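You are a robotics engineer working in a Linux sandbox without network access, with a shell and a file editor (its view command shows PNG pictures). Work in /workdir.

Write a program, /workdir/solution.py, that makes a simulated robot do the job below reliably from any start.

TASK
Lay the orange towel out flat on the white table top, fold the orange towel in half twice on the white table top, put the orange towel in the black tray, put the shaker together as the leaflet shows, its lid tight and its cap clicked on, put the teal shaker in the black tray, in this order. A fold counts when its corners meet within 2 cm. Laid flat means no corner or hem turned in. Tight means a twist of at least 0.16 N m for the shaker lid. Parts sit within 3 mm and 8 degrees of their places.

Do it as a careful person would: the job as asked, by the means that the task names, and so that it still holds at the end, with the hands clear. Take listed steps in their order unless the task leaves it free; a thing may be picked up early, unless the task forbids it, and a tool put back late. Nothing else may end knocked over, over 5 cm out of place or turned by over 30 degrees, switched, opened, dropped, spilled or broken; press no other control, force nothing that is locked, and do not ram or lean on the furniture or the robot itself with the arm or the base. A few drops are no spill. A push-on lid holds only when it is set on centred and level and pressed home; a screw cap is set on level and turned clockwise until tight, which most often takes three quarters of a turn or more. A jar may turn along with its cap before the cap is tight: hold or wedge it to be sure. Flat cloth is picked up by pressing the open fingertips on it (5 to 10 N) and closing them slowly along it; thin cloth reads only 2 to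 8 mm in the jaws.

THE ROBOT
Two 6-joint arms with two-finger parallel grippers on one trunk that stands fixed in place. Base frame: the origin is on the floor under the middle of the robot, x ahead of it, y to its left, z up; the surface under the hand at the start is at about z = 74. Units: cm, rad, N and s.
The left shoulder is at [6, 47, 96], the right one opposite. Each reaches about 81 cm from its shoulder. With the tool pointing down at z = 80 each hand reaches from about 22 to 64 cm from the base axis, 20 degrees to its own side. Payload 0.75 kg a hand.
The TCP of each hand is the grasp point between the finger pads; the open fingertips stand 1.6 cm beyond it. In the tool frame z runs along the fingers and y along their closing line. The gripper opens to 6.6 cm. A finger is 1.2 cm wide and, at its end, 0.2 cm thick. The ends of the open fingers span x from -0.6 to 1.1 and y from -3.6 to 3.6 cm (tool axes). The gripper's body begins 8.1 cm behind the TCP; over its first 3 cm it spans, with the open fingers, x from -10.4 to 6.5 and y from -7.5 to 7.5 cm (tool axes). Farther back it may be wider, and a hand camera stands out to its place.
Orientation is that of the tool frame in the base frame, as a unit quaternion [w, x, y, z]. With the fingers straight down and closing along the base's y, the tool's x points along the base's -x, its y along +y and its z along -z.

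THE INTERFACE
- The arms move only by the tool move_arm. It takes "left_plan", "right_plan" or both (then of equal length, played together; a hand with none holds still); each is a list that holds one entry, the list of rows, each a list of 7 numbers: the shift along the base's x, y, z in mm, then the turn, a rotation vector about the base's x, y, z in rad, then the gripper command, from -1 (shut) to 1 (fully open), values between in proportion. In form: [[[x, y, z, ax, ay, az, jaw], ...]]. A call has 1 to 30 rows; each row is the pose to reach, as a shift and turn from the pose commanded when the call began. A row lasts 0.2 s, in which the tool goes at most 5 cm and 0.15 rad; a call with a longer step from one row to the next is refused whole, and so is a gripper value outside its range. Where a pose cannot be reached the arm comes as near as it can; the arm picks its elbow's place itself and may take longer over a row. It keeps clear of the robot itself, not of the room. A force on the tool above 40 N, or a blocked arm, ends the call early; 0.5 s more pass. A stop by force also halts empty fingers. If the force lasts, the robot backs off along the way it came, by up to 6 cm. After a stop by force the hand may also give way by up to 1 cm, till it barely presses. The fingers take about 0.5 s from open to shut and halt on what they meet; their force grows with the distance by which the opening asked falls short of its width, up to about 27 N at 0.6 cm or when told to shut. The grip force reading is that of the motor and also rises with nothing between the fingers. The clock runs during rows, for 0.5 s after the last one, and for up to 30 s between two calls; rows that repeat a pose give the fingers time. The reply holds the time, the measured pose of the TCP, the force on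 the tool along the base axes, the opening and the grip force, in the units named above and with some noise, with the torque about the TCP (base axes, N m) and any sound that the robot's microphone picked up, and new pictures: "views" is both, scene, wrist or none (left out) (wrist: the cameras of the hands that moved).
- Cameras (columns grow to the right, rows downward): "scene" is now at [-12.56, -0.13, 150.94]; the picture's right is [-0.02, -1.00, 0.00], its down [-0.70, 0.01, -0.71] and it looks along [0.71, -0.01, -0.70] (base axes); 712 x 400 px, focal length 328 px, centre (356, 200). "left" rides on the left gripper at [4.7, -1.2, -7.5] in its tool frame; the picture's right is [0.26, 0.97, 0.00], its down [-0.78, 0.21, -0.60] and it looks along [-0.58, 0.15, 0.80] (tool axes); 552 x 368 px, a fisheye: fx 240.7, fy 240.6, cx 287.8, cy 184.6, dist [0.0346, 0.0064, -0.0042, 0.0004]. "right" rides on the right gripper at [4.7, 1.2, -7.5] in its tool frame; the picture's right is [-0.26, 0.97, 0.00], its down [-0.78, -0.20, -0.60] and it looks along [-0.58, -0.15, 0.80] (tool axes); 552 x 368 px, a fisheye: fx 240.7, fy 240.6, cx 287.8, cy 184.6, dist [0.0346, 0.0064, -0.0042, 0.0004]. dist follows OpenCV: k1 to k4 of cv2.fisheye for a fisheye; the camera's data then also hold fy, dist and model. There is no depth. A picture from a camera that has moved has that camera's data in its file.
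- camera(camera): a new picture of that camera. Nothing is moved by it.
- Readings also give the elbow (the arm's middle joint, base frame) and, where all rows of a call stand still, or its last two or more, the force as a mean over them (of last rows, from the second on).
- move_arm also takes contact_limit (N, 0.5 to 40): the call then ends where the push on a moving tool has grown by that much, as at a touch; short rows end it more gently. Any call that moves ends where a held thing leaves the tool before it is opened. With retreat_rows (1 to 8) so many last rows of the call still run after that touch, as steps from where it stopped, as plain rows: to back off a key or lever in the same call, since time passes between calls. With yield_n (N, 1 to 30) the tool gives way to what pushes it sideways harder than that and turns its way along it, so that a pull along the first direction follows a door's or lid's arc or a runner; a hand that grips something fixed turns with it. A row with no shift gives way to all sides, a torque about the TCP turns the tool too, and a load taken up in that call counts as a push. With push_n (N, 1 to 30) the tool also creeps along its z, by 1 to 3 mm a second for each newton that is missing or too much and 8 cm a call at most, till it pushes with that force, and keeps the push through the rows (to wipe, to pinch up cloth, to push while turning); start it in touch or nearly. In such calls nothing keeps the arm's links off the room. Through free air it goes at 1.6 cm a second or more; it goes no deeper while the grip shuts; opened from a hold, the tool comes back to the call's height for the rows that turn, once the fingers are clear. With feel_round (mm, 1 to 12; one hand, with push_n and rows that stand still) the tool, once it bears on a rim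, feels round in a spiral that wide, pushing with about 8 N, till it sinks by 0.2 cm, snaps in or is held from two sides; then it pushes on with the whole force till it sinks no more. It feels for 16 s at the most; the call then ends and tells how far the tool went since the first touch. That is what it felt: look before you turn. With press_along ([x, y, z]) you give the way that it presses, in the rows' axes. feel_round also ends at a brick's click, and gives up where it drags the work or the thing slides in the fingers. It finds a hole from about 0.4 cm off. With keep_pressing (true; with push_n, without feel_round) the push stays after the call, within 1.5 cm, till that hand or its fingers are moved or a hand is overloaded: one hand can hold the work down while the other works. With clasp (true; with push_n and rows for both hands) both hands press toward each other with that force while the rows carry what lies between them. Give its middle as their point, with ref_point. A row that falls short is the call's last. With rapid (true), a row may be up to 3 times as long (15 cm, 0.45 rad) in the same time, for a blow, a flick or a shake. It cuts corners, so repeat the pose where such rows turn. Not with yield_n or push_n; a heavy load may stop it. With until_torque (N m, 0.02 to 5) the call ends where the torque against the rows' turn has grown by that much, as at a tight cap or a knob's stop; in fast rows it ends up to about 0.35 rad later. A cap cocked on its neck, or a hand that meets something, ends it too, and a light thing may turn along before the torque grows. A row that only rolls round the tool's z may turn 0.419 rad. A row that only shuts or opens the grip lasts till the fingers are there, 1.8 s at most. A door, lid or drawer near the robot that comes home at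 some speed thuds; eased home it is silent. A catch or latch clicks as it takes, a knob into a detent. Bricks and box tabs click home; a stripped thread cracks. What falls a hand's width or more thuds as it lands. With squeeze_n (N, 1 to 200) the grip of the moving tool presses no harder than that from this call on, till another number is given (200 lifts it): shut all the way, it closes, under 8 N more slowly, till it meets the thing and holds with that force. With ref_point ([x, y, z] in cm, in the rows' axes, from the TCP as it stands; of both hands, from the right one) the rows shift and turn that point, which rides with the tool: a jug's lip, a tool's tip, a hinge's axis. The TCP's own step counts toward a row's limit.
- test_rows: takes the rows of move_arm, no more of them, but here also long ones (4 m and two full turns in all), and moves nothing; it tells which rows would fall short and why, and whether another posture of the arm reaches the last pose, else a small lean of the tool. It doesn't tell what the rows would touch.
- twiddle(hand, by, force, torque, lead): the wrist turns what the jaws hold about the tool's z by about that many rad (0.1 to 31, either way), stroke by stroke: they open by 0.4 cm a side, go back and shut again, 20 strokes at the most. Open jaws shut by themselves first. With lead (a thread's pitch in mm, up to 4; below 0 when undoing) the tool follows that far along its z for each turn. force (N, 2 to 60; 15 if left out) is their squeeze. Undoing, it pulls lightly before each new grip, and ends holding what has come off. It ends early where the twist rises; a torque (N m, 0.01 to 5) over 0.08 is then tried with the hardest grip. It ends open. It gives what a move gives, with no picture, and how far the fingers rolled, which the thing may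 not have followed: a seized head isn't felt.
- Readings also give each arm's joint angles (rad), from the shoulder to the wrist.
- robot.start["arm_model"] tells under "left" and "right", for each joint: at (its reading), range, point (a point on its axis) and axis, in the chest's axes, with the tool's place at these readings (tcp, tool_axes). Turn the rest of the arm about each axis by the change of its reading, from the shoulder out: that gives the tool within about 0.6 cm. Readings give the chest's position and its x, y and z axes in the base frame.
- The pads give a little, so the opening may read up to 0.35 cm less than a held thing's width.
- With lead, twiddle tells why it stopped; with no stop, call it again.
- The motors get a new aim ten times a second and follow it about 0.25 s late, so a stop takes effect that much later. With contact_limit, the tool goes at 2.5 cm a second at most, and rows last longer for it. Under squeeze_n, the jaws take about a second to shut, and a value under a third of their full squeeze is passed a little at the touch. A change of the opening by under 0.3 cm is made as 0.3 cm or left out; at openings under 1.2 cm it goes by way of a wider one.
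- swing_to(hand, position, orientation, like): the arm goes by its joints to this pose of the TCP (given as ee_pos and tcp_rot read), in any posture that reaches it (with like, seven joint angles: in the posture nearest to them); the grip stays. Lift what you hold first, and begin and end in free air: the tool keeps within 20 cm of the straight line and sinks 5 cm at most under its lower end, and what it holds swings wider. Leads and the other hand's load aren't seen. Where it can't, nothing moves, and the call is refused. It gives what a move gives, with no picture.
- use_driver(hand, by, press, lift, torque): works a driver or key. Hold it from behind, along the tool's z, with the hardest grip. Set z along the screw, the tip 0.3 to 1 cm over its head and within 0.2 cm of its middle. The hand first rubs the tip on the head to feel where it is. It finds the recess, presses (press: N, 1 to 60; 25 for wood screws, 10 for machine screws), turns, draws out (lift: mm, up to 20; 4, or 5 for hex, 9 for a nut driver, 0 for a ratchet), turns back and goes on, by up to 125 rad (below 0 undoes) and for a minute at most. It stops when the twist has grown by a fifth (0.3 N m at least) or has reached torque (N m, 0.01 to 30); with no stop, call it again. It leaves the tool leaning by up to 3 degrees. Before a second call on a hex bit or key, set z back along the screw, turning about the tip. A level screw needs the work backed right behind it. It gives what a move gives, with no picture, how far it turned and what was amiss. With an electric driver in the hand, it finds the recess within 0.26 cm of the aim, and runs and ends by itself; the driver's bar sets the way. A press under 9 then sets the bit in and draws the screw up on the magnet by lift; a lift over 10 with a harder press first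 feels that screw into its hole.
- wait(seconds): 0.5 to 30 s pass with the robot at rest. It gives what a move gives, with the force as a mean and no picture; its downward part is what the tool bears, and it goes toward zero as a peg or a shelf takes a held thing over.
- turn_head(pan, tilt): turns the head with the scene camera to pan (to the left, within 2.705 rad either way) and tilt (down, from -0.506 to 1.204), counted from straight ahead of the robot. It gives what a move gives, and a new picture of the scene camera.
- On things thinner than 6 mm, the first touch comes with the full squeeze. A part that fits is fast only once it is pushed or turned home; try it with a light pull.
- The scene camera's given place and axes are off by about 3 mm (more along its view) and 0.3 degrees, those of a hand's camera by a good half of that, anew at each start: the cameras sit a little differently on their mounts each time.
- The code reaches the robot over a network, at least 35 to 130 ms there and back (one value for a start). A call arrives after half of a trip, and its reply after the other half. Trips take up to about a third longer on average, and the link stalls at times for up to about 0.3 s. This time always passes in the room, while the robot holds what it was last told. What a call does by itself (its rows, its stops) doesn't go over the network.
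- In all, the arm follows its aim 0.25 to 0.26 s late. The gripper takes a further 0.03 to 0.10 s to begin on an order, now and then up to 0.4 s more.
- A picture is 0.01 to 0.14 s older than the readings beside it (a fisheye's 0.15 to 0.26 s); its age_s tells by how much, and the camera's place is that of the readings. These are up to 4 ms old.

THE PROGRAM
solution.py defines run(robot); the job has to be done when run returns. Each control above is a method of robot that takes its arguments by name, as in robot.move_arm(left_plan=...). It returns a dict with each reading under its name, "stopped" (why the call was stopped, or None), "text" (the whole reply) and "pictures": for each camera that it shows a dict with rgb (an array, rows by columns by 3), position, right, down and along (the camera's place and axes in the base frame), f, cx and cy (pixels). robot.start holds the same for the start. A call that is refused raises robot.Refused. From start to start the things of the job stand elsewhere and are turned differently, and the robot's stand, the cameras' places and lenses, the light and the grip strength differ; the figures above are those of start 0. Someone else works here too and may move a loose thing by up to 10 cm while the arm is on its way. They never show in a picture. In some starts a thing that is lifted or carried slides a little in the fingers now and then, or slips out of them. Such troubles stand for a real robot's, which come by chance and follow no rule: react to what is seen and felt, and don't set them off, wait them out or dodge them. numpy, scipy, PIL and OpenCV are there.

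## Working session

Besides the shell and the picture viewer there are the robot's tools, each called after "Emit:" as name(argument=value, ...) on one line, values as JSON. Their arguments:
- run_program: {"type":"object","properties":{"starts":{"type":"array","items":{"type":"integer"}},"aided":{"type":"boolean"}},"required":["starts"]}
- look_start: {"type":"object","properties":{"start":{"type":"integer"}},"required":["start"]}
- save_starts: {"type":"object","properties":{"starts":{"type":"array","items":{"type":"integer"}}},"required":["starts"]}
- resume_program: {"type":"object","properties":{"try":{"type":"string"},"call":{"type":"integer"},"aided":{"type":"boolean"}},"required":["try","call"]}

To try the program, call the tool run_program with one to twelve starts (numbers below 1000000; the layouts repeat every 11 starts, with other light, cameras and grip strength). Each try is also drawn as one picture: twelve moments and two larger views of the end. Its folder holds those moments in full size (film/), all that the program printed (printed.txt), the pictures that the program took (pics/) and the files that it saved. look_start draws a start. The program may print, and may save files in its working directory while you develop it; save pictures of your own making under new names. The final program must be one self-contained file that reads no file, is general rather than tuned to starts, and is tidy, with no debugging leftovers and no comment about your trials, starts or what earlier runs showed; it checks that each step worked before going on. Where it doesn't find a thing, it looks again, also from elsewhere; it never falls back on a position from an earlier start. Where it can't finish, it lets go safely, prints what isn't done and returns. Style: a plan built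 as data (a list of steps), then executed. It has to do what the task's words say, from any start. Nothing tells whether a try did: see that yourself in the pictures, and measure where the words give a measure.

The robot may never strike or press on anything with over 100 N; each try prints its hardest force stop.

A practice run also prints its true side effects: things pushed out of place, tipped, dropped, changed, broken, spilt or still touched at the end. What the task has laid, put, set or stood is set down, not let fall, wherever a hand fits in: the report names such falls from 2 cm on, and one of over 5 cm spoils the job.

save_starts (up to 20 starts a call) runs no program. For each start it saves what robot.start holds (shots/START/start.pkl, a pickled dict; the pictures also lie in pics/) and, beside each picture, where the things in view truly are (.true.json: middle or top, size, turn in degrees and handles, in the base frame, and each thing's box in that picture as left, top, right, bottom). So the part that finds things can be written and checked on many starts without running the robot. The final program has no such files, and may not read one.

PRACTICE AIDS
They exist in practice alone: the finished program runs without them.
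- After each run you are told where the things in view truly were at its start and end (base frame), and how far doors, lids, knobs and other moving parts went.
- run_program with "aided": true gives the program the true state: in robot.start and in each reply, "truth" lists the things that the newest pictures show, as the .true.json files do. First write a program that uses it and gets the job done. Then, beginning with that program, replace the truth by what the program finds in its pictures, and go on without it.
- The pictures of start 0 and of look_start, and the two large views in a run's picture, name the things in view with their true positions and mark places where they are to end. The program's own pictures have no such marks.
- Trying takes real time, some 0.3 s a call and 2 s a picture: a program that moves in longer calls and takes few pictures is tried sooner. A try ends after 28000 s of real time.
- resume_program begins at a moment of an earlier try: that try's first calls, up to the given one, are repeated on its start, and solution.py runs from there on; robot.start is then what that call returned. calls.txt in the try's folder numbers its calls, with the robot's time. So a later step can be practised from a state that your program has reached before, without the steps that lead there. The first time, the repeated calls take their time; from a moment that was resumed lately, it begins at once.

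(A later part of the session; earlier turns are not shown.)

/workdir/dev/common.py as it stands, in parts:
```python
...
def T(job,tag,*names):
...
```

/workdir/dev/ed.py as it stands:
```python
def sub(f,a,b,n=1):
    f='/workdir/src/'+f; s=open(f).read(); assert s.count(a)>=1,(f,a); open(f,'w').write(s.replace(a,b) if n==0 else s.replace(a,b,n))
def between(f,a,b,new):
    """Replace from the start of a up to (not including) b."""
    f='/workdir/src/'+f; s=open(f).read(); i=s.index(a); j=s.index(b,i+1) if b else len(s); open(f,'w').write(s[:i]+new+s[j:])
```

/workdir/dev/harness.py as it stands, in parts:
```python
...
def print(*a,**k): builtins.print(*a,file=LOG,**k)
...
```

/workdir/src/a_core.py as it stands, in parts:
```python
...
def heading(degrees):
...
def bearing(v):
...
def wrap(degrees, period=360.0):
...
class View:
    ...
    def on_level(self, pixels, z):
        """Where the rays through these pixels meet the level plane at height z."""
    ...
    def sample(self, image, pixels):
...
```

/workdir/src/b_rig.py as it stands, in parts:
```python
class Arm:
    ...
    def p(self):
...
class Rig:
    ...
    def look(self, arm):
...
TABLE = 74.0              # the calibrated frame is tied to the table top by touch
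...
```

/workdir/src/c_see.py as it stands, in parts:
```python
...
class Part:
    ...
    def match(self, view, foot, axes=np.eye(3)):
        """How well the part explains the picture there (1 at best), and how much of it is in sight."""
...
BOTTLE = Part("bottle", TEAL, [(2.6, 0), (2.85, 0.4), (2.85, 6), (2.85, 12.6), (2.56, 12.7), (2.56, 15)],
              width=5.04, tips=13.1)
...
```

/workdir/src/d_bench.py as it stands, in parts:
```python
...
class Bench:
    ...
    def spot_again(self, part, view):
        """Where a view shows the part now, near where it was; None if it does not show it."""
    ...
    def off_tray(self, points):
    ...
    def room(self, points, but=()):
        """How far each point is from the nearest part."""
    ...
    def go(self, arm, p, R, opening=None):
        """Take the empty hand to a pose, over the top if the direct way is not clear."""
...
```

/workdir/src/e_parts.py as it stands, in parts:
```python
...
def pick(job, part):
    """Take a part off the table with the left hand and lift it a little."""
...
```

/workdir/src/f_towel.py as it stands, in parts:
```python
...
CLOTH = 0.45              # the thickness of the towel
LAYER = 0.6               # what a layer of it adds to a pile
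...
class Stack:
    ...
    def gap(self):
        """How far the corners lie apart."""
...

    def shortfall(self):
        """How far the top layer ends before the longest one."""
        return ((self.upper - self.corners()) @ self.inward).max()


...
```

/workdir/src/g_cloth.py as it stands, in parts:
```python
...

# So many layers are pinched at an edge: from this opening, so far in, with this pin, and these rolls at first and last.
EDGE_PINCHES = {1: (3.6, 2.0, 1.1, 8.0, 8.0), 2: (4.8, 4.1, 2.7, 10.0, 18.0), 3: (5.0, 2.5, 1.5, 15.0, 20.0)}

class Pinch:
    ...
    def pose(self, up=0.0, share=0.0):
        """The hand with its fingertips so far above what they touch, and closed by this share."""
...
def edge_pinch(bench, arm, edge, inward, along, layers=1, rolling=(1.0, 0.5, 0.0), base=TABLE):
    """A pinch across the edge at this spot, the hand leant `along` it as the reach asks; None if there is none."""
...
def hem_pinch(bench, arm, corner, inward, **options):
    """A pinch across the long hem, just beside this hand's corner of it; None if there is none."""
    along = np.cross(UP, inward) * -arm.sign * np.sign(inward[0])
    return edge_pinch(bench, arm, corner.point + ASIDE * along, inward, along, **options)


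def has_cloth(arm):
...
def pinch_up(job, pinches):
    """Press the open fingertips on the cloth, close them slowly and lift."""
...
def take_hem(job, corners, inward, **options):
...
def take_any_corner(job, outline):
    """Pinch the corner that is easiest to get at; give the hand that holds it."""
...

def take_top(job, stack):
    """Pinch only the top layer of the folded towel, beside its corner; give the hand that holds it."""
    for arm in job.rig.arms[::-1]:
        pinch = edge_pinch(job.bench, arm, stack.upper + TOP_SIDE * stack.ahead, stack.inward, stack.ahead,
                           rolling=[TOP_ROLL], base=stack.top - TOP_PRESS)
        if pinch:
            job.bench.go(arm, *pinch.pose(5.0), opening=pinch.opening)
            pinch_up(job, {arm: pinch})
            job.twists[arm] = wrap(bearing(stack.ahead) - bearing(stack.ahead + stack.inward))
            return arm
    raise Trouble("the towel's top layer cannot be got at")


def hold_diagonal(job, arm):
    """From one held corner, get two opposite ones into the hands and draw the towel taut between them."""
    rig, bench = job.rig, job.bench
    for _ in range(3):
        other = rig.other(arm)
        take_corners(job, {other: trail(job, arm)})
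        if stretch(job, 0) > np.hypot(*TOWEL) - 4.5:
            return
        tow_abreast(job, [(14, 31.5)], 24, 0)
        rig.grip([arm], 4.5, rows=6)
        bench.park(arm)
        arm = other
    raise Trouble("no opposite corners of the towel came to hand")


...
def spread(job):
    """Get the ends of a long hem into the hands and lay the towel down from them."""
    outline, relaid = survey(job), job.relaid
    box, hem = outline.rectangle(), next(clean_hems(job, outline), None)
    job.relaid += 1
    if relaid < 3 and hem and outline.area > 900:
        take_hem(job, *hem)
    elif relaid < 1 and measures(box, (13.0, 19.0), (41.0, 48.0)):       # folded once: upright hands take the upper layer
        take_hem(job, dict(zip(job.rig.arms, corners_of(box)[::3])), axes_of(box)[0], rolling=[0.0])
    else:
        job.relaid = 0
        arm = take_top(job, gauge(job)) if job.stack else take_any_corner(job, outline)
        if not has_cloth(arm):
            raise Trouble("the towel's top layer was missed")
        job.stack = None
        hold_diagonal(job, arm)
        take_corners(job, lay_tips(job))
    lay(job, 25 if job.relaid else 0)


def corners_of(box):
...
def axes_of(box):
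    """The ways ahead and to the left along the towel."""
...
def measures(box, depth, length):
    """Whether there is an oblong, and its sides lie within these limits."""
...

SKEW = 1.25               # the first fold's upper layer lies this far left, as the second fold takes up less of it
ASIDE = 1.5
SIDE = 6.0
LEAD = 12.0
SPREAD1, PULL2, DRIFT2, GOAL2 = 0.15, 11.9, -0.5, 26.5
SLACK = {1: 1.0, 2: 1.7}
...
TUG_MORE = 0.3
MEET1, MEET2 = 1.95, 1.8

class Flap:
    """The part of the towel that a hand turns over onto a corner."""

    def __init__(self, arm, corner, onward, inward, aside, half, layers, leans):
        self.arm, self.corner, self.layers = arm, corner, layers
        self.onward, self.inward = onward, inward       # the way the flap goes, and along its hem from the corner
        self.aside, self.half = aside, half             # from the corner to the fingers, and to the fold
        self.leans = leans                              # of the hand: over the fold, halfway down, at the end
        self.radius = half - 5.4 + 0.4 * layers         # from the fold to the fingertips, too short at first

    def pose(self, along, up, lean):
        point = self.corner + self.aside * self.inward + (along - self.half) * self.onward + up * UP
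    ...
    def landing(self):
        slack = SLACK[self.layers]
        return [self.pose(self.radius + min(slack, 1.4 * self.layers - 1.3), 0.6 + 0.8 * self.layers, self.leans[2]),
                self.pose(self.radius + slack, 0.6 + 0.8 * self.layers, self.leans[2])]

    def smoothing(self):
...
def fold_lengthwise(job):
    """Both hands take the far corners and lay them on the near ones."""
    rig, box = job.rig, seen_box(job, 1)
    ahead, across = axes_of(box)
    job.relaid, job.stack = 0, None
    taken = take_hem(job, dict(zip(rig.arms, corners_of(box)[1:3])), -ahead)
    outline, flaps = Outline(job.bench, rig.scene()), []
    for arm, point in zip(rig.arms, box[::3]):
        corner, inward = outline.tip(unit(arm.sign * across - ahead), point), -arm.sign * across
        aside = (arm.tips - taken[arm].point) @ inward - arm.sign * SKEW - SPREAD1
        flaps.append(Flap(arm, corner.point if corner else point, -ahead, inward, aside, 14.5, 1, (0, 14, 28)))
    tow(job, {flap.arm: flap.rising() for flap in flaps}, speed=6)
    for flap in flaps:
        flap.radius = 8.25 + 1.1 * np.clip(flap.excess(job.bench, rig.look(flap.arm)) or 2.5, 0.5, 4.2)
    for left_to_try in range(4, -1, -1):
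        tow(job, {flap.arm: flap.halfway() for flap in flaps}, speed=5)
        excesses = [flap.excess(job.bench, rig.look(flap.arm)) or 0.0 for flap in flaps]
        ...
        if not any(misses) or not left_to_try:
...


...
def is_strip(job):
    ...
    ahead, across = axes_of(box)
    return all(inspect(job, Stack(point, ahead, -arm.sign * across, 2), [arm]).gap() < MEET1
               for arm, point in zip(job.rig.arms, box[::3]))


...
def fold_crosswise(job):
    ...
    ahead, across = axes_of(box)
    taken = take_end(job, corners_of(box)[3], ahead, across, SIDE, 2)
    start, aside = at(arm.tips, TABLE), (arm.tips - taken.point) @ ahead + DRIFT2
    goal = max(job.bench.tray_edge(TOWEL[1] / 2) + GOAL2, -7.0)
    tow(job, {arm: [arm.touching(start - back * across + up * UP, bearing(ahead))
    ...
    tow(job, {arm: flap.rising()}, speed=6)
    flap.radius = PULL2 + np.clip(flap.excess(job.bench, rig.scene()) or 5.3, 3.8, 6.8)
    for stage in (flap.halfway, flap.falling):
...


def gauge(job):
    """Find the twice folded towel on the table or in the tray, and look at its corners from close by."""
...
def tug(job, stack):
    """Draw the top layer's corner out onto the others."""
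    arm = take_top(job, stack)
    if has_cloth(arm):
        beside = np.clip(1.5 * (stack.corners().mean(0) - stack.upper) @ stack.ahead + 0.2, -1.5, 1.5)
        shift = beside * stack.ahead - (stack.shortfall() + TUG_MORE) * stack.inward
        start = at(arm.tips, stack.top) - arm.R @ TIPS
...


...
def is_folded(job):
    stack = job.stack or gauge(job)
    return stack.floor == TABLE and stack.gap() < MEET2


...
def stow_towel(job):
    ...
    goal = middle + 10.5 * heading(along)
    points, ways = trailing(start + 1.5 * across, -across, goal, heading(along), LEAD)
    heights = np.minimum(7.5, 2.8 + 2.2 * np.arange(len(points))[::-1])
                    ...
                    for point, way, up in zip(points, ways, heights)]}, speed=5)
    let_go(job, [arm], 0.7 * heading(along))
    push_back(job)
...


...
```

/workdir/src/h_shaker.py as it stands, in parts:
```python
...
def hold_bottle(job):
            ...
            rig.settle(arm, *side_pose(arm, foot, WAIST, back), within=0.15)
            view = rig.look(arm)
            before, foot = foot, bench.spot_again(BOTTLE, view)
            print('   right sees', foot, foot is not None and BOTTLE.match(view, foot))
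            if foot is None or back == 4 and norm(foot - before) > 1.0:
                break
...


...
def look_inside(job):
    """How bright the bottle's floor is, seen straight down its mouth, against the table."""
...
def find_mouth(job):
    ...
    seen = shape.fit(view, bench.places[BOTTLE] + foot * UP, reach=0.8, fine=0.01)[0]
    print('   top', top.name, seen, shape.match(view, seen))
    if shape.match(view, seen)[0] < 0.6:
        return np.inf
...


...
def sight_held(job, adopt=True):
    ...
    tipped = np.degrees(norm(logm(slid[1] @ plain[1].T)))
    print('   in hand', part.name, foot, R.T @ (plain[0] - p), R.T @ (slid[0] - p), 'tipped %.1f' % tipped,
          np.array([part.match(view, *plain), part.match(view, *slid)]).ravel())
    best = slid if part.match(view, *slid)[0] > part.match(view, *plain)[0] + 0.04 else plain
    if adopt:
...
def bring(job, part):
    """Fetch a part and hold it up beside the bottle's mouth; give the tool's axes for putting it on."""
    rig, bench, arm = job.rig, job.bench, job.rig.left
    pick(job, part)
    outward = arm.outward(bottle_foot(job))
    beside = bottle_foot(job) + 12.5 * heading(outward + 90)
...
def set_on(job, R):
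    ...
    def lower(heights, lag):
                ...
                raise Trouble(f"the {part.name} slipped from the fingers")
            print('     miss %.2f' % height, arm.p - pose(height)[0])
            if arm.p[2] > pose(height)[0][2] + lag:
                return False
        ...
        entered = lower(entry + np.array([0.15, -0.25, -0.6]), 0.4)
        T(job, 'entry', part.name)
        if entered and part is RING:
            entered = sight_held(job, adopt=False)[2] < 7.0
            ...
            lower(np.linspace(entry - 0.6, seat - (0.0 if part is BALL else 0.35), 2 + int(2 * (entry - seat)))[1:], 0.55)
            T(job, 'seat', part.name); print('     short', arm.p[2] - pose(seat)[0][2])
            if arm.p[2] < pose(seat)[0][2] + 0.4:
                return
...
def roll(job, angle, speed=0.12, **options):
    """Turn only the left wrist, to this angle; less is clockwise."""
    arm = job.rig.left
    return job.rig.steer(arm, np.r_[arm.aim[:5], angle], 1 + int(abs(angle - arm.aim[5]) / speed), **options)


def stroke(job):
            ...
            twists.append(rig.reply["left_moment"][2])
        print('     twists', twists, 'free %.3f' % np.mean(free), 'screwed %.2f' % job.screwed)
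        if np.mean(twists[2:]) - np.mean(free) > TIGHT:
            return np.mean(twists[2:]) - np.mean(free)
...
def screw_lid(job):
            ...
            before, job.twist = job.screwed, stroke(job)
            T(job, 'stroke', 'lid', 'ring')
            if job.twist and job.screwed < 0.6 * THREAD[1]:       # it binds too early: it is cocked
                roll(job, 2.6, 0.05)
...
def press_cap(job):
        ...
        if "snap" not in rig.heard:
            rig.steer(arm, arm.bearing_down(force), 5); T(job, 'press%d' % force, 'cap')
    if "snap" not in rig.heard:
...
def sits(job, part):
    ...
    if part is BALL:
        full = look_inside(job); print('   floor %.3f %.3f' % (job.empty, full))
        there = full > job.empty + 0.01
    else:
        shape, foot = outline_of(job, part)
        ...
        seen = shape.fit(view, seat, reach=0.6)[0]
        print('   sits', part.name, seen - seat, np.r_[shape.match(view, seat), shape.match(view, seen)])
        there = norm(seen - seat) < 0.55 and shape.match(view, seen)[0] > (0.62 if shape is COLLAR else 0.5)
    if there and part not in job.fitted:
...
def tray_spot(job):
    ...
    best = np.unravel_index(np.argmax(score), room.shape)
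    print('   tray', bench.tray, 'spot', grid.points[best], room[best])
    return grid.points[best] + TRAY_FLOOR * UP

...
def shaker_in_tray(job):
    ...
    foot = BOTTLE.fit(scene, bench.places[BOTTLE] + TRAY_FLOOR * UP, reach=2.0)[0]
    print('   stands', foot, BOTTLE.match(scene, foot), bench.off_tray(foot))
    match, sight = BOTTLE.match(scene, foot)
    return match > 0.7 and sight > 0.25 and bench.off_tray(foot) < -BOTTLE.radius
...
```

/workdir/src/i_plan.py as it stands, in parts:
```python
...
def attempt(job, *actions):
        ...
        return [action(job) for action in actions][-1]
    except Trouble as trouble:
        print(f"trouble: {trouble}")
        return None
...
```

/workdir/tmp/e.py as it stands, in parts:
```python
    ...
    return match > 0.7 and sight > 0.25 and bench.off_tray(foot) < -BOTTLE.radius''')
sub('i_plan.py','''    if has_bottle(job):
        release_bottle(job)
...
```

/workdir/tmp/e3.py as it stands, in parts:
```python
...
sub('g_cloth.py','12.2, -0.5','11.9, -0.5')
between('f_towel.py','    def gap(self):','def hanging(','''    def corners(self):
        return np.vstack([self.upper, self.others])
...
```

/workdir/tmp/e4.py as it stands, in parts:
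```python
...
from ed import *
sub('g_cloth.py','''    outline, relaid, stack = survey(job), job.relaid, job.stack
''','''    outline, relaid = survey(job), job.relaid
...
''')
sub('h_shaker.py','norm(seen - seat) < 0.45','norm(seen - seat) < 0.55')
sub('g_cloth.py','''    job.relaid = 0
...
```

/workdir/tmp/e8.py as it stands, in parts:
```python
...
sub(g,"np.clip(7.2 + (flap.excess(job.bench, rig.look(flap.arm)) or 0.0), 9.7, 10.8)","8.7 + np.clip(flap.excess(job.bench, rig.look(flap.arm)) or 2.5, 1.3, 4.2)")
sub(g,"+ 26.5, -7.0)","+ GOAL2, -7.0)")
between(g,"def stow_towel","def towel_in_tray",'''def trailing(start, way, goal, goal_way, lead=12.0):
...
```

```bash
cd /workdir && cat src/a_core.py src/c_see.py; sed -n 300,410p src/b_rig.py
```

```text
"""Spread, fold and stow a towel, then build a shaker and stow it, with two arms.

Units are cm, N and degrees (joints: rad) in the robot's base frame. The job is the
list PLAN at the end of this file; run() executes it step by step.
"""
import collections
import functools
import itertools

import cv2
import numpy as np
from scipy import ndimage
from scipy.optimize import least_squares
from scipy.spatial.transform import Rotation

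UP = np.array([0.0, 0.0, 1.0])
FINGERS_DOWN = np.diag([-1.0, 1.0, -1.0])
TIP = 1.6                 # the fingertips stand this far beyond the TCP
PAD = 0.25                # the middle of the pads lies this far along the tool's x
TIPS = np.array([PAD, 0.0, TIP])
FULL_OPENING = 6.6


class Trouble(Exception):
    """A step cannot be finished."""


# ---------------------------------------------------------------- geometry

def unit(v):
    v = np.asarray(v, float)
    return v / np.maximum(np.linalg.norm(v, axis=-1, keepdims=True), 1e-12)


def norm(v):
    return float(np.linalg.norm(v))


def expm(rotvec):
    return cv2.Rodrigues(np.asarray(rotvec, float))[0]


def logm(R):
    return cv2.Rodrigues(np.asarray(R, float))[0].ravel()


def turn(axis, degrees):
    return expm(unit(axis) * np.radians(degrees))


def heading(degrees):
    return np.array([np.cos(np.radians(degrees)), np.sin(np.radians(degrees)), 0.0])


def bearing(v):
    return float(np.degrees(np.arctan2(v[1], v[0])))


def wrap(degrees, period=360.0):
    return (degrees + period / 2) % period - period / 2


def at(point, z):
    return np.array([point[0], point[1], z], float)


def tool(yaw=0.0, lean=0.0, toward=None):
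    """Fingers down, hand camera looking along `yaw`, fingertips leant toward a bearing."""
    side = heading((yaw if toward is None else toward) - 90)
    return turn(side, lean) @ turn(UP, yaw) @ FINGERS_DOWN


# ---------------------------------------------------------------- cameras

class View:
    """A picture together with the pose and the lens of its camera."""

    def __init__(self, picture, position=None, axes=None, hand=None):
        self.picture, self.hand, self.labels = picture, hand, None
        self.rgb = np.ascontiguousarray(picture["rgb"], np.uint8)
        self.p = np.array(picture["position"], float) if position is None else position
        self.R = camera_axes(picture) if axes is None else axes
        self.focal = np.array([picture["f"], picture.get("fy", picture["f"])], float)
        self.centre = np.array([picture["cx"], picture["cy"]], float) - 0.5
        self.fisheye = picture.get("model") == "fisheye"
        self.dist = np.array(picture["dist"], float) if self.fisheye else None

    def _bend(self, angle):
        return angle * np.polyval(np.r_[self.dist[::-1], 1.0], angle ** 2)

    def project(self, points):
        q = (np.asarray(points, float) - self.p) @ self.R
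        if not self.fisheye:
            return q[..., :2] / np.maximum(q[..., 2:], 1e-6) * self.focal + self.centre
        r = np.maximum(np.hypot(q[..., 0], q[..., 1]), 1e-9)
        scale = self._bend(np.minimum(np.arctan2(r, q[..., 2]), 1.7)) / r
        return q[..., :2] * scale[..., None] * self.focal + self.centre

    def own_rays(self, pixels):
        xy = (np.asarray(pixels, float) - self.centre) / self.focal
        if not self.fisheye:
            return unit(np.concatenate([xy, np.ones_like(xy[..., :1])], -1))
        r = np.maximum(np.linalg.norm(xy, axis=-1, keepdims=True), 1e-9)
        angles = np.linspace(0, 1.6, 400)
        angle = np.interp(r, self._bend(angles), angles)
        return np.concatenate([xy / r * np.sin(angle), np.cos(angle)], -1)

    def rays(self, pixels):
        return self.own_rays(pixels) @ self.R.T

    def on_level(self, pixels, z):
        """Where the rays through these pixels meet the level plane at height z."""
        d = self.rays(pixels)
        return self.p + d * ((z - self.p[2]) / np.minimum(d[..., 2:], -1e-3))

    def sample(self, image, pixels):
        grid = np.asarray(pixels, np.float32).reshape(-1, pixels.shape[-2], 2)
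        out = cv2.remap(image, grid, None, cv2.INTER_LINEAR, borderMode=cv2.BORDER_CONSTANT)
        return out.reshape(pixels.shape[:-1] + image.shape[2:])


def camera_axes(picture):
    axes = np.array([picture["right"], picture["down"], picture["along"]], float).T
    return Rotation.from_matrix(axes).as_matrix()


# ---------------------------------------------------------------- arms

class Kinematics:
    """The arm as its motors read it."""

    def __init__(self, model, chest):
        self.used = [i for i, a in enumerate(model["axis"]) if norm(a) > 0.5]
        self.zero = np.array(model["at"])[self.used]
        self.points = np.array(model["point"])[self.used] + chest
        self.axes = unit(np.array(model["axis"])[self.used])
        self.tcp = np.array(model["tcp"]) + chest
        self.R = Rotation.from_matrix(np.array(model["tool_axes"]).T).as_matrix()
        self.low, self.high = (np.array(model["range"])[self.used] + [0.02, -0.02]).T
        self.low[2] = 0.48        # the elbow stays short of stretched
        self.shoulder = self.points[1]

    def forward(self, q):
        R, t, axes, points = np.eye(3), np.zeros(3), [], []
        for axis, point, angle in zip(self.axes, self.points, q - self.zero):
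            axes.append(R @ axis)
            points.append(R @ point + t)
            Q = expm(axis * angle)
            t, R = t + R @ (point - Q @ point), R @ Q
        p, axes = R @ self.tcp + t, np.array(axes)
        return p, R @ self.R, np.vstack([np.cross(axes, p - np.array(points)).T, axes.T])

    def inverse(self, p, R, q, offsets):
        """Joint angles near q that give this pose, or None."""
        for _ in range(50):
            p1, R1, J = self.forward(q + offsets)
            miss = np.r_[p - p1, 20 * logm(R @ R1.T)]
            if norm(miss) < 0.005:
                return q
            J[3:] *= 20
            step = J.T @ np.linalg.solve(J @ J.T + 0.5 * np.eye(6), miss)
            before, q = q, np.clip(q + step * min(1, 0.3 / max(abs(step).max(), 1e-9)), self.low, self.high)
            if norm(q - before) < 0.001 * min(norm(miss), 1):
                break
        return q if norm(miss) < 0.1 else None

    def levers(self, q):
        """How far the hand's weight hangs out from each joint, in m."""
        _, R, J = self.forward(q)
        return (J[:3] + np.cross(J[3:].T, -12 * R[:, 2] - 2 * R[:, 0]).T)[2] / 100


# ---------------------------------------------------------------- seeing

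WHITE, GREY, WIRE, BLACK, YELLOW, ORANGE, TEAL, HIDDEN = range(8)


def disc(radius):
    return cv2.getStructuringElement(cv2.MORPH_ELLIPSE, (2 * int(round(radius)) + 1,) * 2)


def colours(view):
    """A label for each pixel, judged against the white of the table."""
    rgb = cv2.GaussianBlur(view.rgb.astype(np.float32), (0, 0), 0.6)
    light = rgb.mean(2)
    plain = np.ptp(rgb, axis=2) <= 0.3 * rgb.max(2)
    bright = plain & (light >= 0.75 * np.percentile(light[plain], 98))
    r, g, b = np.moveaxis(rgb / np.median(rgb[bright], axis=0), 2, 0)
    top, low = np.maximum(np.maximum(r, g), b), np.minimum(np.minimum(r, g), b)
    labels = np.where((low > 0.62) & (top - low < 0.2 * top), WHITE, GREY).astype(np.uint8)
    thin = cv2.morphologyEx(low, cv2.MORPH_BLACKHAT, disc(7)) > 0.09
    wire = cv2.morphologyEx((thin & (top - low < 0.12)).astype(np.uint8), cv2.MORPH_CLOSE, disc(3))
    labels[wire > 0] = WIRE
    dark = (top < 0.5) & (top - low < 0.11)
    labels[cv2.morphologyEx(dark.astype(np.uint8), cv2.MORPH_OPEN, disc(3)) > 0] = BLACK
    warm = (r - b > 0.33 * r) & (r - b > 0.1) & (r > 0.9 * g)
    labels[warm] = np.where(g - b > 0.64 * (r - b), YELLOW, ORANGE)[warm]
    labels[(g - r > 0.32 * g) & (g - r > 0.045) & (abs(b - g) < 0.2 * g)] = TEAL
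    if view.fisheye:
        rows, columns = np.indices(labels.shape)
        labels[np.hypot(columns - view.centre[0], rows - view.centre[1]) > 1.08 * view.focal[0]] = HIDDEN
    return labels


def paint(image, outlines, value=1):
    """Fill the solid that runs through these projected cross-sections."""
    fixed = np.round(np.clip(outlines, -3000, 3000) * 16).astype(np.int32)
    for a, b in zip(fixed, fixed[1:]):
        cv2.fillConvexPoly(image, cv2.convexHull(np.vstack([a, b])), value, cv2.LINE_8, 4)
    return image


def finger_sections(opening):
    """Cross-sections that enclose each finger, in the tool frame."""
    shape = ((1.75, 0.7, 0.5), (0.0, 1.1, 1.3), (-2.0, 1.6, 2.6), (-4.0, 2.2, 5.0), (-6.0, 2.6, 6.0))
    return [np.array([[(PAD + x, side * (opening / 2 + y), z) for x in (-half, 0, half) for y in (-0.2, depth)]
                      for z, half, depth in shape]) for side in (-1, 1)]


def labelled(view):
    """The colour labels of a view, with the hand's own fingers marked as hiding things."""
    if view.labels is None:
        view.labels = colours(view)
        if view.hand is not None:
            p, R, opening = view.hand
            for sections in finger_sections(opening):
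                paint(view.labels, view.project(p + sections @ R.T), HIDDEN)
    return view.labels


class Part:
    """A part of the shaker: a solid of revolution, given by (radius, height) from its foot."""

    CIRCLE = np.array([heading(a) for a in range(0, 360, 9)])

    def __init__(self, name, colour, profile, width, tips, hole=0.0):
        self.name, self.colour, self.hole = name, colour, hole
        self.width, self.tips = width, tips       # where it is gripped: how wide, and how far up
        self.profile = np.array(profile, float)
        self.radius, self.height = self.profile.max(0)
        self.extent = self.radius + (2.4 if hole else 0.0)      # the ring has an eye on its side

    def outlines(self, view, foot, axes, profile):
        circles = profile[:, :1, None] * self.CIRCLE + profile[:, 1:, None] * UP
        return view.project(foot + circles @ axes.T)

    def mask(self, view, foot, axes, corner, size, zoom, grow=0.0):
        def in_crop(profile):
            return (self.outlines(view, foot, axes, profile) - corner + 0.5) * zoom - 0.5

        middle = np.array([0.0, self.height / 2])
        profile = self.profile + grow * np.sign(self.profile - middle) * [1, 0.7]
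        image = paint(np.zeros((size[1] * zoom, size[0] * zoom), np.uint8), in_crop(profile))
        if self.hole and not grow:
            ends = in_crop(np.array([(self.hole, 0.0), (self.hole, self.height)]))
            image[paint(0 * image, ends[[0, 0]]) & paint(0 * image, ends[[1, 1]]) > 0] = 0
        return image

    def evidence(self, view):
        """+1 where the part's colour is seen, -1 where it surely is not, 0 where it may be hidden."""
        vote = np.zeros(8, np.float32)
        vote[[WHITE, ORANGE] if self.colour == TEAL else [WHITE, GREY, WIRE, ORANGE]] = -1
        vote[self.colour] = 1
        return vote[labelled(view)]

    def crop(self, view, foot, axes, margin):
        outline = self.outlines(view, foot, axes, self.profile).reshape(-1, 2)
        pad = 2 + margin * view.focal[0] / norm(foot + self.height * axes[:, 2] - view.p)
        corner = np.clip(outline.min(0) - pad, 0, view.rgb.shape[1::-1]).astype(int)
        size = np.clip(outline.max(0) + pad, 0, view.rgb.shape[1::-1]).astype(int) - corner
        if size.min() < 3:
            return None
        return corner, size, self.evidence(view)[corner[1]:corner[1] + size[1], corner[0]:corner[0] + size[0]]

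    def fit(self, view, foot, axes=np.eye(3), free=np.eye(6)[:2], reach=1.0, fine=0.02):
        """Shift and tilt the part along the `free` twists until its outline covers its colour."""
        crop = self.crop(view, foot, axes, reach + 0.3)
        if crop is None:
            return foot, axes
        corner, size, evidence = crop
        zoom = int(np.clip(260 // size.max(), 2, 6))
        evidence = cv2.resize(evidence, None, fx=zoom, fy=zoom)

        def pose(x):
            twist = x @ free
            return foot + twist[:3], expm(twist[3:]) @ axes

        def cover(x):
            return cv2.sumElems(evidence * self.mask(view, *pose(x), corner, size, zoom))[0]

        x, step = np.zeros(len(free)), reach / 2
        best = cover(x)
        ways = [s * w for w in np.eye(len(free)) for s in (1, -1)]
        while step > fine:
            trials = [x + step * way for way in ways if abs(x + step * way).max() <= reach]
            covers = [cover(trial) for trial in trials]
            if max(covers) > best:
                x, best = trials[int(np.argmax(covers))], max(covers)
            else:
                step /= 2
        return pose(x)

    def match(self, view, foot, axes=np.eye(3)):
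        """How well the part explains the picture there (1 at best), and how much of it is in sight."""
        crop = self.crop(view, foot, axes, 1.2)
        if crop is None:
            return 0.0, 0.0
        corner, size, evidence = crop
        evidence = cv2.resize(evidence, None, fx=2, fy=2, interpolation=cv2.INTER_NEAREST)
        inside = self.mask(view, foot, axes, corner, size, 2) > 0
        around = (self.mask(view, foot, axes, corner, size, 2, grow=0.9) > 0) & ~inside
        hits, misses = (evidence[inside] > 0).sum(), (evidence[inside] < 0).sum()
        whole = cv2.contourArea(cv2.convexHull(
            self.outlines(view, foot, axes, self.profile).reshape(-1, 2).astype(np.float32)))
        shown = cv2.contourArea(cv2.convexHull(np.argwhere(inside))) / 4 / whole if inside.any() else 0.0
        return (hits / max(hits + misses + (evidence[around] > 0).sum(), 1),
                min(shown, 1.0) * (hits + misses) / max(inside.sum(), 1))

    def likely(self, views, grid, allowed):
        """A few places on the table where the views show a patch of the part's colour and size."""
        radius, level = self.profile[np.argmax(self.profile[:, 0] + 0.1 * self.profile[:, 1])]
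        level = min(level, self.height - 0.4)
        span = np.arange(-int((radius + 2) / grid.step), int((radius + 2) / grid.step) + 1) * grid.step
        r = np.hypot(span[:, None], span)
        inside = (r < radius + 0.05) & (r > self.hole - 0.15)
        around = (r < self.hole - 0.9) | (r > radius + 0.9) & (r < radius + 2)
        kernel = inside / inside.sum() - 0.8 * around / around.sum()
        score = sum(cv2.filter2D(grid.seen(view, np.maximum(self.evidence(view), 0), TABLE + level), -1, kernel)
                    for view in views) * allowed
        peaks = np.argwhere((score == ndimage.maximum_filter(score, int(3 / grid.step))) & (score > 0.12))
        return [grid.points[i, j] for i, j in sorted(peaks, key=lambda k: -score[tuple(k)])[:4]]

    def clearness(self, view, foot):
        match, sight = self.match(view, foot)
        return match * sight ** 2 / norm(view.p - foot)

    def find(self, views, grid, allowed):
        """Where the part stands on the table, or None."""
        found = []
        for foot in self.likely(views, grid, allowed):
            best = max(views, key=lambda view: self.clearness(view, foot))
            foot = self.fit(best, foot, reach=2.0 if self.height > 5 else 1.0)[0]
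            matches, sights = np.array([self.match(view, foot) for view in views]).T
            weights = sights ** 2 / np.array([norm(view.p - foot) for view in views])
            if sights.max() > 0.55:
                found.append((matches @ weights / weights.sum(), foot))
        score, foot = max(found, key=lambda f: f[0], default=(0.0, None))
        self.score = score
        return foot if score > 0.44 else None


class Grid:
    """Cells on the table top, rows along x and columns along y."""

    def __init__(self, xs, ys, step):
        self.step = step
        self.points = np.stack(np.meshgrid(np.arange(*xs, step), np.arange(*ys, step), TABLE, indexing="ij"),
                               -1)[:, :, 0]

    @classmethod
    def around(cls, point, reach, step=0.2):
        return cls((point[0] - reach, point[0] + reach), (point[1] - reach, point[1] + reach), step)

    def seen(self, view, image, z=TABLE):
        return view.sample(image.astype(np.float32), view.project(self.points + (z - TABLE) * UP))

    def place(self, cells):
        """The table points of (column, row) pairs, as OpenCV lists them."""
        cells = np.asarray(cells, float)
        return self.points[0, 0] + self.step * np.stack([cells[..., 1], cells[..., 0], 0 * cells[..., 0]], -1)

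    def value(self, image, points):
        cells = np.round((np.asarray(points)[..., :2] - self.points[0, 0, :2]) / self.step).astype(int)
        cells = np.clip(cells, 0, np.array(image.shape) - 1)
        return image[cells[..., 0], cells[..., 1]]


def ring_eye(view, foot):
    """The bearing of the ring's eye from its middle."""
    yellow = (labelled(view) == YELLOW).astype(np.float32)
    bearings = np.arange(-180, 180, 1.5)
    eyes = foot + 0.4 * UP + np.array([4.1 * heading(b) + 1.05 * Part.CIRCLE for b in bearings])
    cover = view.sample(yellow, view.project(eyes)).mean(1)
    return float(bearings[np.argmax(ndimage.gaussian_filter1d(cover, 2.0, mode="wrap"))])


def largest(mask):
    count, parts, stats, _ = cv2.connectedComponentsWithStats(mask.astype(np.uint8), connectivity=4)
    return parts == 1 + np.argmax(stats[1:, cv2.CC_STAT_AREA]) if count > 1 else mask > 1


BOTTLE = Part("bottle", TEAL, [(2.6, 0), (2.85, 0.4), (2.85, 6), (2.85, 12.6), (2.56, 12.7), (2.56, 15)],
              width=5.04, tips=13.1)
BALL = Part("ball", WIRE, [(0.8, 0), (1.6, 0.8), (1.9, 1.8), (1.6, 2.8), (0.8, 3.6)], width=3.7, tips=1.1)
RING = Part("ring", YELLOW, [(2.95, 0), (2.95, 0.8)], width=5.9, tips=0.12, hole=2.68)
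STRAINER = Part("strainer", YELLOW, [(2.1, 0), (2.1, 0.8), (2.55, 0.8), (2.55, 1.0), (0.55, 1.0), (0.55, 2.2)],
                width=1.1, tips=1.1)
LID = Part("lid", BLACK, [(2.96, 0), (2.92, 2.0), (2.5, 2.8), (1.8, 3.35), (1.05, 3.65), (1.05, 4.7)],
           width=2.1, tips=3.75)
CAP = Part("cap", YELLOW, [(1.42, 0), (1.42, 1.6)], width=2.85, tips=0.45)
# On the bottle the strainer and the ring below it show as one yellow shape.
COLLAR = Part("strainer", YELLOW, [(2.95, 0), (2.95, 0.8), (2.55, 2.25), (2.55, 2.45)], width=5.9, tips=0.0)
PARTS = (BOTTLE, BALL, RING, STRAINER, LID, CAP)

TABLE = 74.0              # the calibrated frame is tied to the table top by touch


def features(view):
    grey = cv2.cvtColor(view.rgb, cv2.COLOR_RGB2GRAY)
    dark = (grey < 0.3 * np.percentile(grey, 90)).astype(np.uint8)
    robot_body = cv2.morphologyEx(dark, cv2.MORPH_OPEN, np.ones((21 if view.fisheye else 13,) * 2))
    sift = cv2.SIFT_create(contrastThreshold=0.015)
    points, codes = sift.detectAndCompute(grey, 1 - cv2.dilate(robot_body, np.ones((9, 9))))
    if len(points) < 2:
        return np.zeros((0, 3)), np.zeros((0, 128))
    pixels = np.array([point.pt for point in points]) - 0.25
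    return view.own_rays(pixels), np.sqrt(codes / codes.sum(1, keepdims=True))


def match_views(views):
    """Pairs of rays, in camera axes, that two pictures have to the same spot."""
    found = [features(view) for view in views]
    pairs = []
    for i, j in itertools.combinations(range(len(views)), 2):
        (rays_i, codes_i), (rays_j, codes_j) = found[i], found[j]
        if min(len(rays_i), len(rays_j)) < 2:
            continue
        a, b = rays_i @ views[i].R.T, rays_j @ views[j].R.T
        spots = views[i].p + a * (TABLE + 3 - views[i].p[2]) / np.minimum(a[:, 2:], -0.05)
        near = unit(spots - views[j].p) @ b.T > np.cos(np.radians(22))
        likeness = np.where(near, codes_i @ codes_j.T, 0)
        best = likeness.argmax(1)
        second, first = np.sqrt(np.maximum(2 - 2 * np.sort(likeness, 1)[:, -2:], 0)).T
        mutual = likeness.argmax(0)[best] == np.arange(len(a))
        for k in np.nonzero(mutual & (first < 0.75 * second) & (first < 0.49))[0]:
            pairs.append((i, j, rays_i[k], rays_j[best[k]]))
    return [np.array(column) for column in zip(*pairs)]


def fingertips(arm, pictures):
    """The sharp corners of the open fingers: (place in the tool frame, pixel)."""
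    light = np.max([p["rgb"].mean(2) / np.percentile(p["rgb"], 90) for p in pictures], 0).astype(np.float32)
    view = View(pictures[0], arm.camera_p, arm.camera_R)
    steps = np.arange(-13, 13, 0.2)
    for side in (-1, 1):
        corner = np.array([0.83, side * 3.35, TIP])
        guess = view.project(corner)
        way = unit(guess - view.project(corner + [-0.6, side * 0.15, -0.8]))
        grid = guess + np.stack(np.meshgrid(steps, steps), -1)
        patch = view.sample(light, grid)
        dark = grid[patch < np.percentile(patch, [3, 80]).mean()]
        yield corner, dark[dark @ way > (dark @ way).max() - 0.5].mean(0)


class Calibration:
    """Joint offsets and camera mounts, from what the cameras see in common and from touches."""

    HAND = np.r_[np.radians([1.5, 1, 1, 3, 3, 3]), [0.3] * 3, np.radians([0.2] * 3), [0.12] * 3]
    SPREAD = np.r_[HAND, HAND, np.radians([0.3] * 3), [0.3] * 3]

    def __init__(self, rig, shots, scene_picture):
        self.rig, self.shots, self.scene_picture = rig, shots, scene_picture
        self.mounts = [(arm.camera_p, arm.camera_R) for arm in rig.arms]
        self.touches = []
        self.tips = []
        for arm in rig.arms:
            own = [picture for owner, _, picture in shots if owner is arm]
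            self.tips += [(arm, own[0], corner, pixel) for corner, pixel in fingertips(arm, own)]
        self.x = np.zeros(len(self.SPREAD))
        self.pairs = match_views(self.views())
        if not self.pairs:
            raise Trouble("the cameras see nothing in common")

    def views(self):
        return [arm.view(picture, q) for arm, q, picture in self.shots] + [self.rig.scene(self.scene_picture)]

    def adopt(self, x):
        x = x * self.SPREAD
        for arm, (p, R), own in zip(self.rig.arms, self.mounts, x[:30].reshape(2, 15)):
            arm.offsets, arm.shift = own[:6], own[6:9]
            arm.camera_R, arm.camera_p = expm(own[9:12]) @ R, p + own[12:]
        self.rig.scene_turn, self.rig.scene_shift = expm(x[30:33]), x[33:]

    def misses(self, x):
        """By how many pixels each pair of rays fails to meet."""
        self.adopt(x)
        views = self.views()
        places, axes = np.array([v.p for v in views]), np.array([v.R for v in views])
        i, j, a, b = self.pairs
        a, b = np.einsum("nij,nj->ni", axes[i], a), np.einsum("nij,nj->ni", axes[j], b)
        base = unit(places[j] - places[i])
        na, nb = np.cross(base, a), np.cross(base, b)
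        return 240 * (na * b).sum(1) / np.sqrt((na ** 2).sum(1) + (nb ** 2).sum(1) + 1e-9)

    def fit(self, scales):
        def residuals(x):
            seen = self.misses(x) * weights
            felt = [(lowest_tip(*arm.pose(q), 0.0) - TABLE) / 0.03 for arm, q in self.touches]
            tips = [View(picture, arm.camera_p, arm.camera_R).project(corner) - pixel
                    for arm, picture, corner, pixel in self.tips]
            return np.r_[seen, felt, np.ravel(tips) / 0.6, x]

        for scale in scales:
            weights = 1 / (1 + (self.misses(self.x) / scale) ** 2) / max(scale, 1.5)
            self.x = least_squares(residuals, self.x, max_nfev=3).x
        good = abs(self.misses(self.x)) < 1.2
        owners = np.array([arm.side for arm, _, _ in self.shots] + ["scene"])
        return {side: int((good & ((owners[self.pairs[0]] == side) | (owners[self.pairs[1]] == side))).sum())
                for side in ("left", "right", "scene")}


def lowest_tip(p, R, opening):
    """The height of the lowest corner of the fingertips."""
    return p[2] + TIP * R[2, 2] + min(0.83 * R[2, 0], -0.3 * R[2, 0]) - (opening / 2 + 0.2) * abs(R[2, 1])
```

```bash
cd /workdir && cp -r src bak/ctx13b && python3 - <<'E'
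import sys,re; sys.path.insert(0,'dev')
from ed import *
h='h_shaker.py'; g='g_cloth.py'
sub('c_see.py','        self.score = score\n','')
sub(h,'''            view = rig.look(arm)
            before, foot = foot, bench.spot_again(BOTTLE, view)
            print('   right sees', foot, foot is not None and BOTTLE.match(view, foot))
''','''            view = rig.look(arm)
            before, foot = foot, bench.spot_again(BOTTLE, view)
''')
sub(h,"    print('   top', top.name, seen, shape.match(view, seen))\n",'')
between(h,"    print('   in hand'","    best = slid",'')
sub(h,"            print('     miss %.2f' % height, arm.p - pose(height)[0])\n",'')
sub(h,"        T(job, 'entry', part.name)\n",'')
sub(h,"            T(job, 'seat', part.name); print('     short', arm.p[2] - pose(seat)[0][2])\n",'')
sub(h,"        print('     twists', twists, 'free %.3f' % np.mean(free), 'screwed %.2f' % job.screwed)\n",'')
sub(h,"            T(job, 'stroke', 'lid', 'ring')\n",'')
sub(h,"; T(job, 'press%d' % force, 'cap')",'')
sub(h,'''        full = look_inside(job); print('   floor %.3f %.3f' % (job.empty, full))
        there = full > job.empty + 0.01
''','''        there = look_inside(job) > job.empty + 0.01
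''')
sub(h,"        print('   sits', part.name, seen - seat, np.r_[shape.match(view, seat), shape.match(view, seen)])\n",'')
sub(h,"    print('   tray', bench.tray, 'spot', grid.points[best], room[best])\n",'')
for t in ('regrip','over','down'): sub(h,"    T(job, '%s', 'ring')\n"%t,'')
sub(h,"    print('   stands', foot, BOTTLE.match(scene, foot), bench.off_tray(foot))\n",'')

between(g,'SKEW = 1.25','class Flap','''SKEW = 1.25               # the first fold's upper layer lies this far left, as the second fold takes up less of it


''')
sub(g,'EDGE_PINCHES = {','MARGIN = 1.5              # a hem is pinched so far from its corner\n\n# So many layers are pinched at an edge: from this opening, so far in, with this pin, and these rolls at first and last.\nEDGE_PINCHES = {')
sub(g,'# So many layers are pinched at an edge: from this opening, so far in, with this pin, and these rolls at first and last.\nMARGIN','MARGIN')
sub(g,'corner.point + ASIDE * along','corner.point + MARGIN * along')
between(g,'def take_top(','def hold_diagonal','''def take_top(job, stack):
    """Pinch only the top layer of the folded towel, beside its corner; give the hand that did, or None."""
    for arm in job.rig.arms[::-1]:
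        pinch = edge_pinch(job.bench, arm, stack.upper + MARGIN * stack.ahead, stack.inward, stack.ahead,
                           rolling=[0.0], base=stack.top - 1.5 * LAYER)
        if pinch:
            job.bench.go(arm, *pinch.pose(5.0), opening=pinch.opening)
            pinch_up(job, {arm: pinch})
            job.twists[arm] = wrap(bearing(stack.ahead) - bearing(stack.ahead + stack.inward))
            return arm
    return None


''')
sub(g,'arm = take_top(job, gauge(job)) if job.stack else take_any_corner(job, outline)','arm = job.stack and take_top(job, gauge(job)) or take_any_corner(job, outline)')
sub(g,'''        self.radius = half - 5.4 + 0.4 * layers         # from the fold to the fingertips, too short at first
''','''        self.radius = half - 5.4 + 0.4 * layers         # from the fold to the fingertips, too short at first
        self.slack = 0.3 + 0.7 * layers                 # what the flap gains in length as it sinks
''')
sub(g,'''        slack = SLACK[self.layers]
        return [self.pose(self.radius + min(slack, 1.4 * self.layers - 1.3), 0.6 + 0.8 * self.layers, self.leans[2]),
                self.pose(self.radius + slack, 0.6 + 0.8 * self.layers, self.leans[2])]
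''','''        return [self.pose(self.radius + more, 0.6 + 0.8 * self.layers, self.leans[2])
                for more in (1.4 * self.layers - 1.3, self.slack)]
''')
sub(g,'SLACK[self.layers]','self.slack')
sub(g,'arm.sign * SKEW - SPREAD1','arm.sign * SKEW - 0.15')
sub(g,'ahead, across, SIDE, 2)','ahead, across, 6.0, 2)')
sub(g,'@ ahead + DRIFT2','@ ahead - 0.5')
sub(g,'+ GOAL2, -7.0)','+ 26.5, -7.0)')
sub(g,'PULL2 + np.clip','11.9 + np.clip')
sub(g,'stack.shortfall() + TUG_MORE','stack.shortfall() + 0.3')
sub(g,'heading(along), LEAD)','heading(along))')
sub(g,', [arm]).gap() < MEET1',', [arm]).meets()')
sub(g,'stack.gap() < MEET2','stack.meets()',0)
sub(g,'''    arm = take_top(job, stack)
    if has_cloth(arm):''','''    arm = take_top(job, stack)
    if arm is None:
        return
    if has_cloth(arm):''')
sub('f_towel.py','    def shortfall(self):','''    def meets(self):
        """Whether the corners meet within 2 cm, with a margin for those that lie hidden."""
        return self.gap() < 2.1 - 0.075 * self.layers

    def shortfall(self):''')
sub('i_plan.py','''    except Trouble as trouble:
        print(f"trouble: {trouble}")''','''    except (Trouble, LookupError, ValueError, cv2.error) as trouble:       # also a picture that makes no sense
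        print(f"trouble: {trouble}")''')
E
python3 dev/build.py; python3 dev/names.py u; grep -n "print(" src/*.py; awk 'length>122{print FILENAME": "FNR": "length}' src/*.py; sed -n 300,335p src/g_cloth.py
```

```text
2606 lines
undefined x in top
undefined y in top
undefined z in top
undefined way in top
unused p0 in rows
unused R0 in rows
unused steps in send
unused good in fit
unused owners in fit
unused shape in finger_sections
unused side in finger_sections
unused z in finger_sections
unused depth in finger_sections
unused part in turned_for
unused corners in four_corners
unused shades in top_tip
unused shares in pinch_up
unused shares in open_on_cloth
unused shift in tug
unused start in tug
unused rig in bring
unused bench in bring
never used on_level
src/i_plan.py:78:        print(f"trouble: {trouble}")
src/i_plan.py:89:            print(f"done: {step.name}")
src/i_plan.py:110:        print(f"not done: {step.name}")
src/f_towel.py: 44: 126
src/f_towel.py: 158: 123
src/g_cloth.py: 412: 123
src/g_cloth.py: 551: 123

def clean_hems(job, outline):
    """The long hems that can be taken as the towel lies, the near one first: (corners, the way inward)."""
    corners = outline.four_corners()
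    for a, b, way in ((corners[0], corners[3], 1), (corners[1], corners[2], -1)):
        if a and b and TOWEL[0] - 2.1 < norm(a.point - b.point) < TOWEL[0] + 1.2 and a.point[1] > b.point[1] + 35:
            ends, inward = dict(zip(job.rig.arms, (a, b))), way * np.cross(unit(a.point - b.point), UP)
            if all(hem_pinch(job.bench, arm, corner, inward) for arm, corner in ends.items()):
                yield ends, inward


def spread(job):
    """Get the ends of a long hem into the hands and lay the towel down from them."""
    outline, relaid = survey(job), job.relaid
    box, hem = outline.rectangle(), next(clean_hems(job, outline), None)
    job.relaid += 1
    if relaid < 3 and hem and outline.area > 900:
        take_hem(job, *hem)
    elif relaid < 1 and measures(box, (13.0, 19.0), (41.0, 48.0)):       # folded once: upright hands take the upper layer
        take_hem(job, dict(zip(job.rig.arms, corners_of(box)[::3])), axes_of(box)[0], rolling=[0.0])
    else:
        job.relaid = 0
        arm = job.stack and take_top(job, gauge(job)) or take_any_corner(job, outline)
        if not has_cloth(arm):
            raise Trouble("the towel's top layer was missed")
        job.stack = None
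        hold_diagonal(job, arm)
        take_corners(job, lay_tips(job))
    lay(job, 25 if job.relaid else 0)


def corners_of(box):
    return [Corner(point, unit([box[k - 1] - point, box[k - 3] - point]), 0.0) for k, point in enumerate(box)]


def sides(box):
```

```bash
cd /workdir && python3 - <<'E'
import sys,re; sys.path.insert(0,'dev')
from ed import *
h='h_shaker.py'; g='g_cloth.py'
between('a_core.py','    def on_level(','    def sample(','')
sub(h,'''    rig, bench, arm = job.rig, job.bench, job.rig.left
    pick(job, part)
    outward''','''    arm = job.rig.left
    pick(job, part)
    outward''')
sub(g,'''    elif relaid < 1 and measures(box, (13.0, 19.0), (41.0, 48.0)):       # folded once: upright hands take the upper layer
        take_hem(job, dict(zip(job.rig.arms, corners_of(box)[::3])), axes_of(box)[0], rolling=[0.0])
''','''    elif relaid < 1 and measures(box, (13.0, 19.0), (41.0, 48.0)):      # folded once: upright hands take the top layer
        ends = dict(zip(job.rig.arms, corners_of(box)[::3]))
        take_hem(job, ends, axes_of(box)[0], rolling=[0.0], base=TABLE + CLOTH)
''')
E
grep -n "\.rays(" src/*.py; for f in src/*.py; do awk -v f=$f 'length>120{print f": "FNR": "$0}' $f; done
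```

```text
src/f_towel.py: 44:             on_table, on_tray = (grid.seen(view, cv2.erode(np.isin(labels, hiding, invert=True).astype(np.uint8), disc(3)), z)
src/f_towel.py: 158:         smooth = ndimage.binary_fill_holes(cloth & (hems < 4.0 * np.percentile(hems[cloth], 30))) if cloth.any() else cloth
src/g_cloth.py: 112:         corners.update({arm: outline.tip(-corners[arm].inward, corners[arm].point) for arm, outline in outlines.items()})
src/g_cloth.py: 149:     if not job.rig.follow(routes, speed=speed) and any(norm(arm.p - poses[-1][0]) > 1.2 for arm, poses in routes.items()):
src/g_cloth.py: 156:     """Press the open fingertips down to this height at these spots, {arm: spot}, and draw the towel along as it lies."""
src/g_cloth.py: 255:     tow_abreast(job, [(touch + 4, length + 2), (touch - 9, length - 4), (end + 4, 2.8, lean), (end, 1.0, lean)], span, 1)
src/g_cloth.py: 410:                 self.pose(self.half + 1.0, up, 0), self.pose(self.half + 2.4, up, 0), self.pose(self.half + 2.6, 7.0, 0)]
src/g_cloth.py: 413:         """Find the corner anew, and tell by how much the part that lies still exceeds a half; None if that is not seen."""
src/g_cloth.py: 503:     """The right hand takes the strip's end, draws the other end well within its reach, and lays the one on the other."""
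src/g_cloth.py: 552:         job.rig.follow({arm: [(start + share * shift + up * UP, arm.R) for share, up in ((0.3, 2.2), (1, 1.5), (1, 0.6))]},
src/h_shaker.py: 247:             lower(np.linspace(entry - 0.6, seat - (0.0 if part is BALL else 0.35), 2 + int(2 * (entry - seat)))[1:], 0.55)
```

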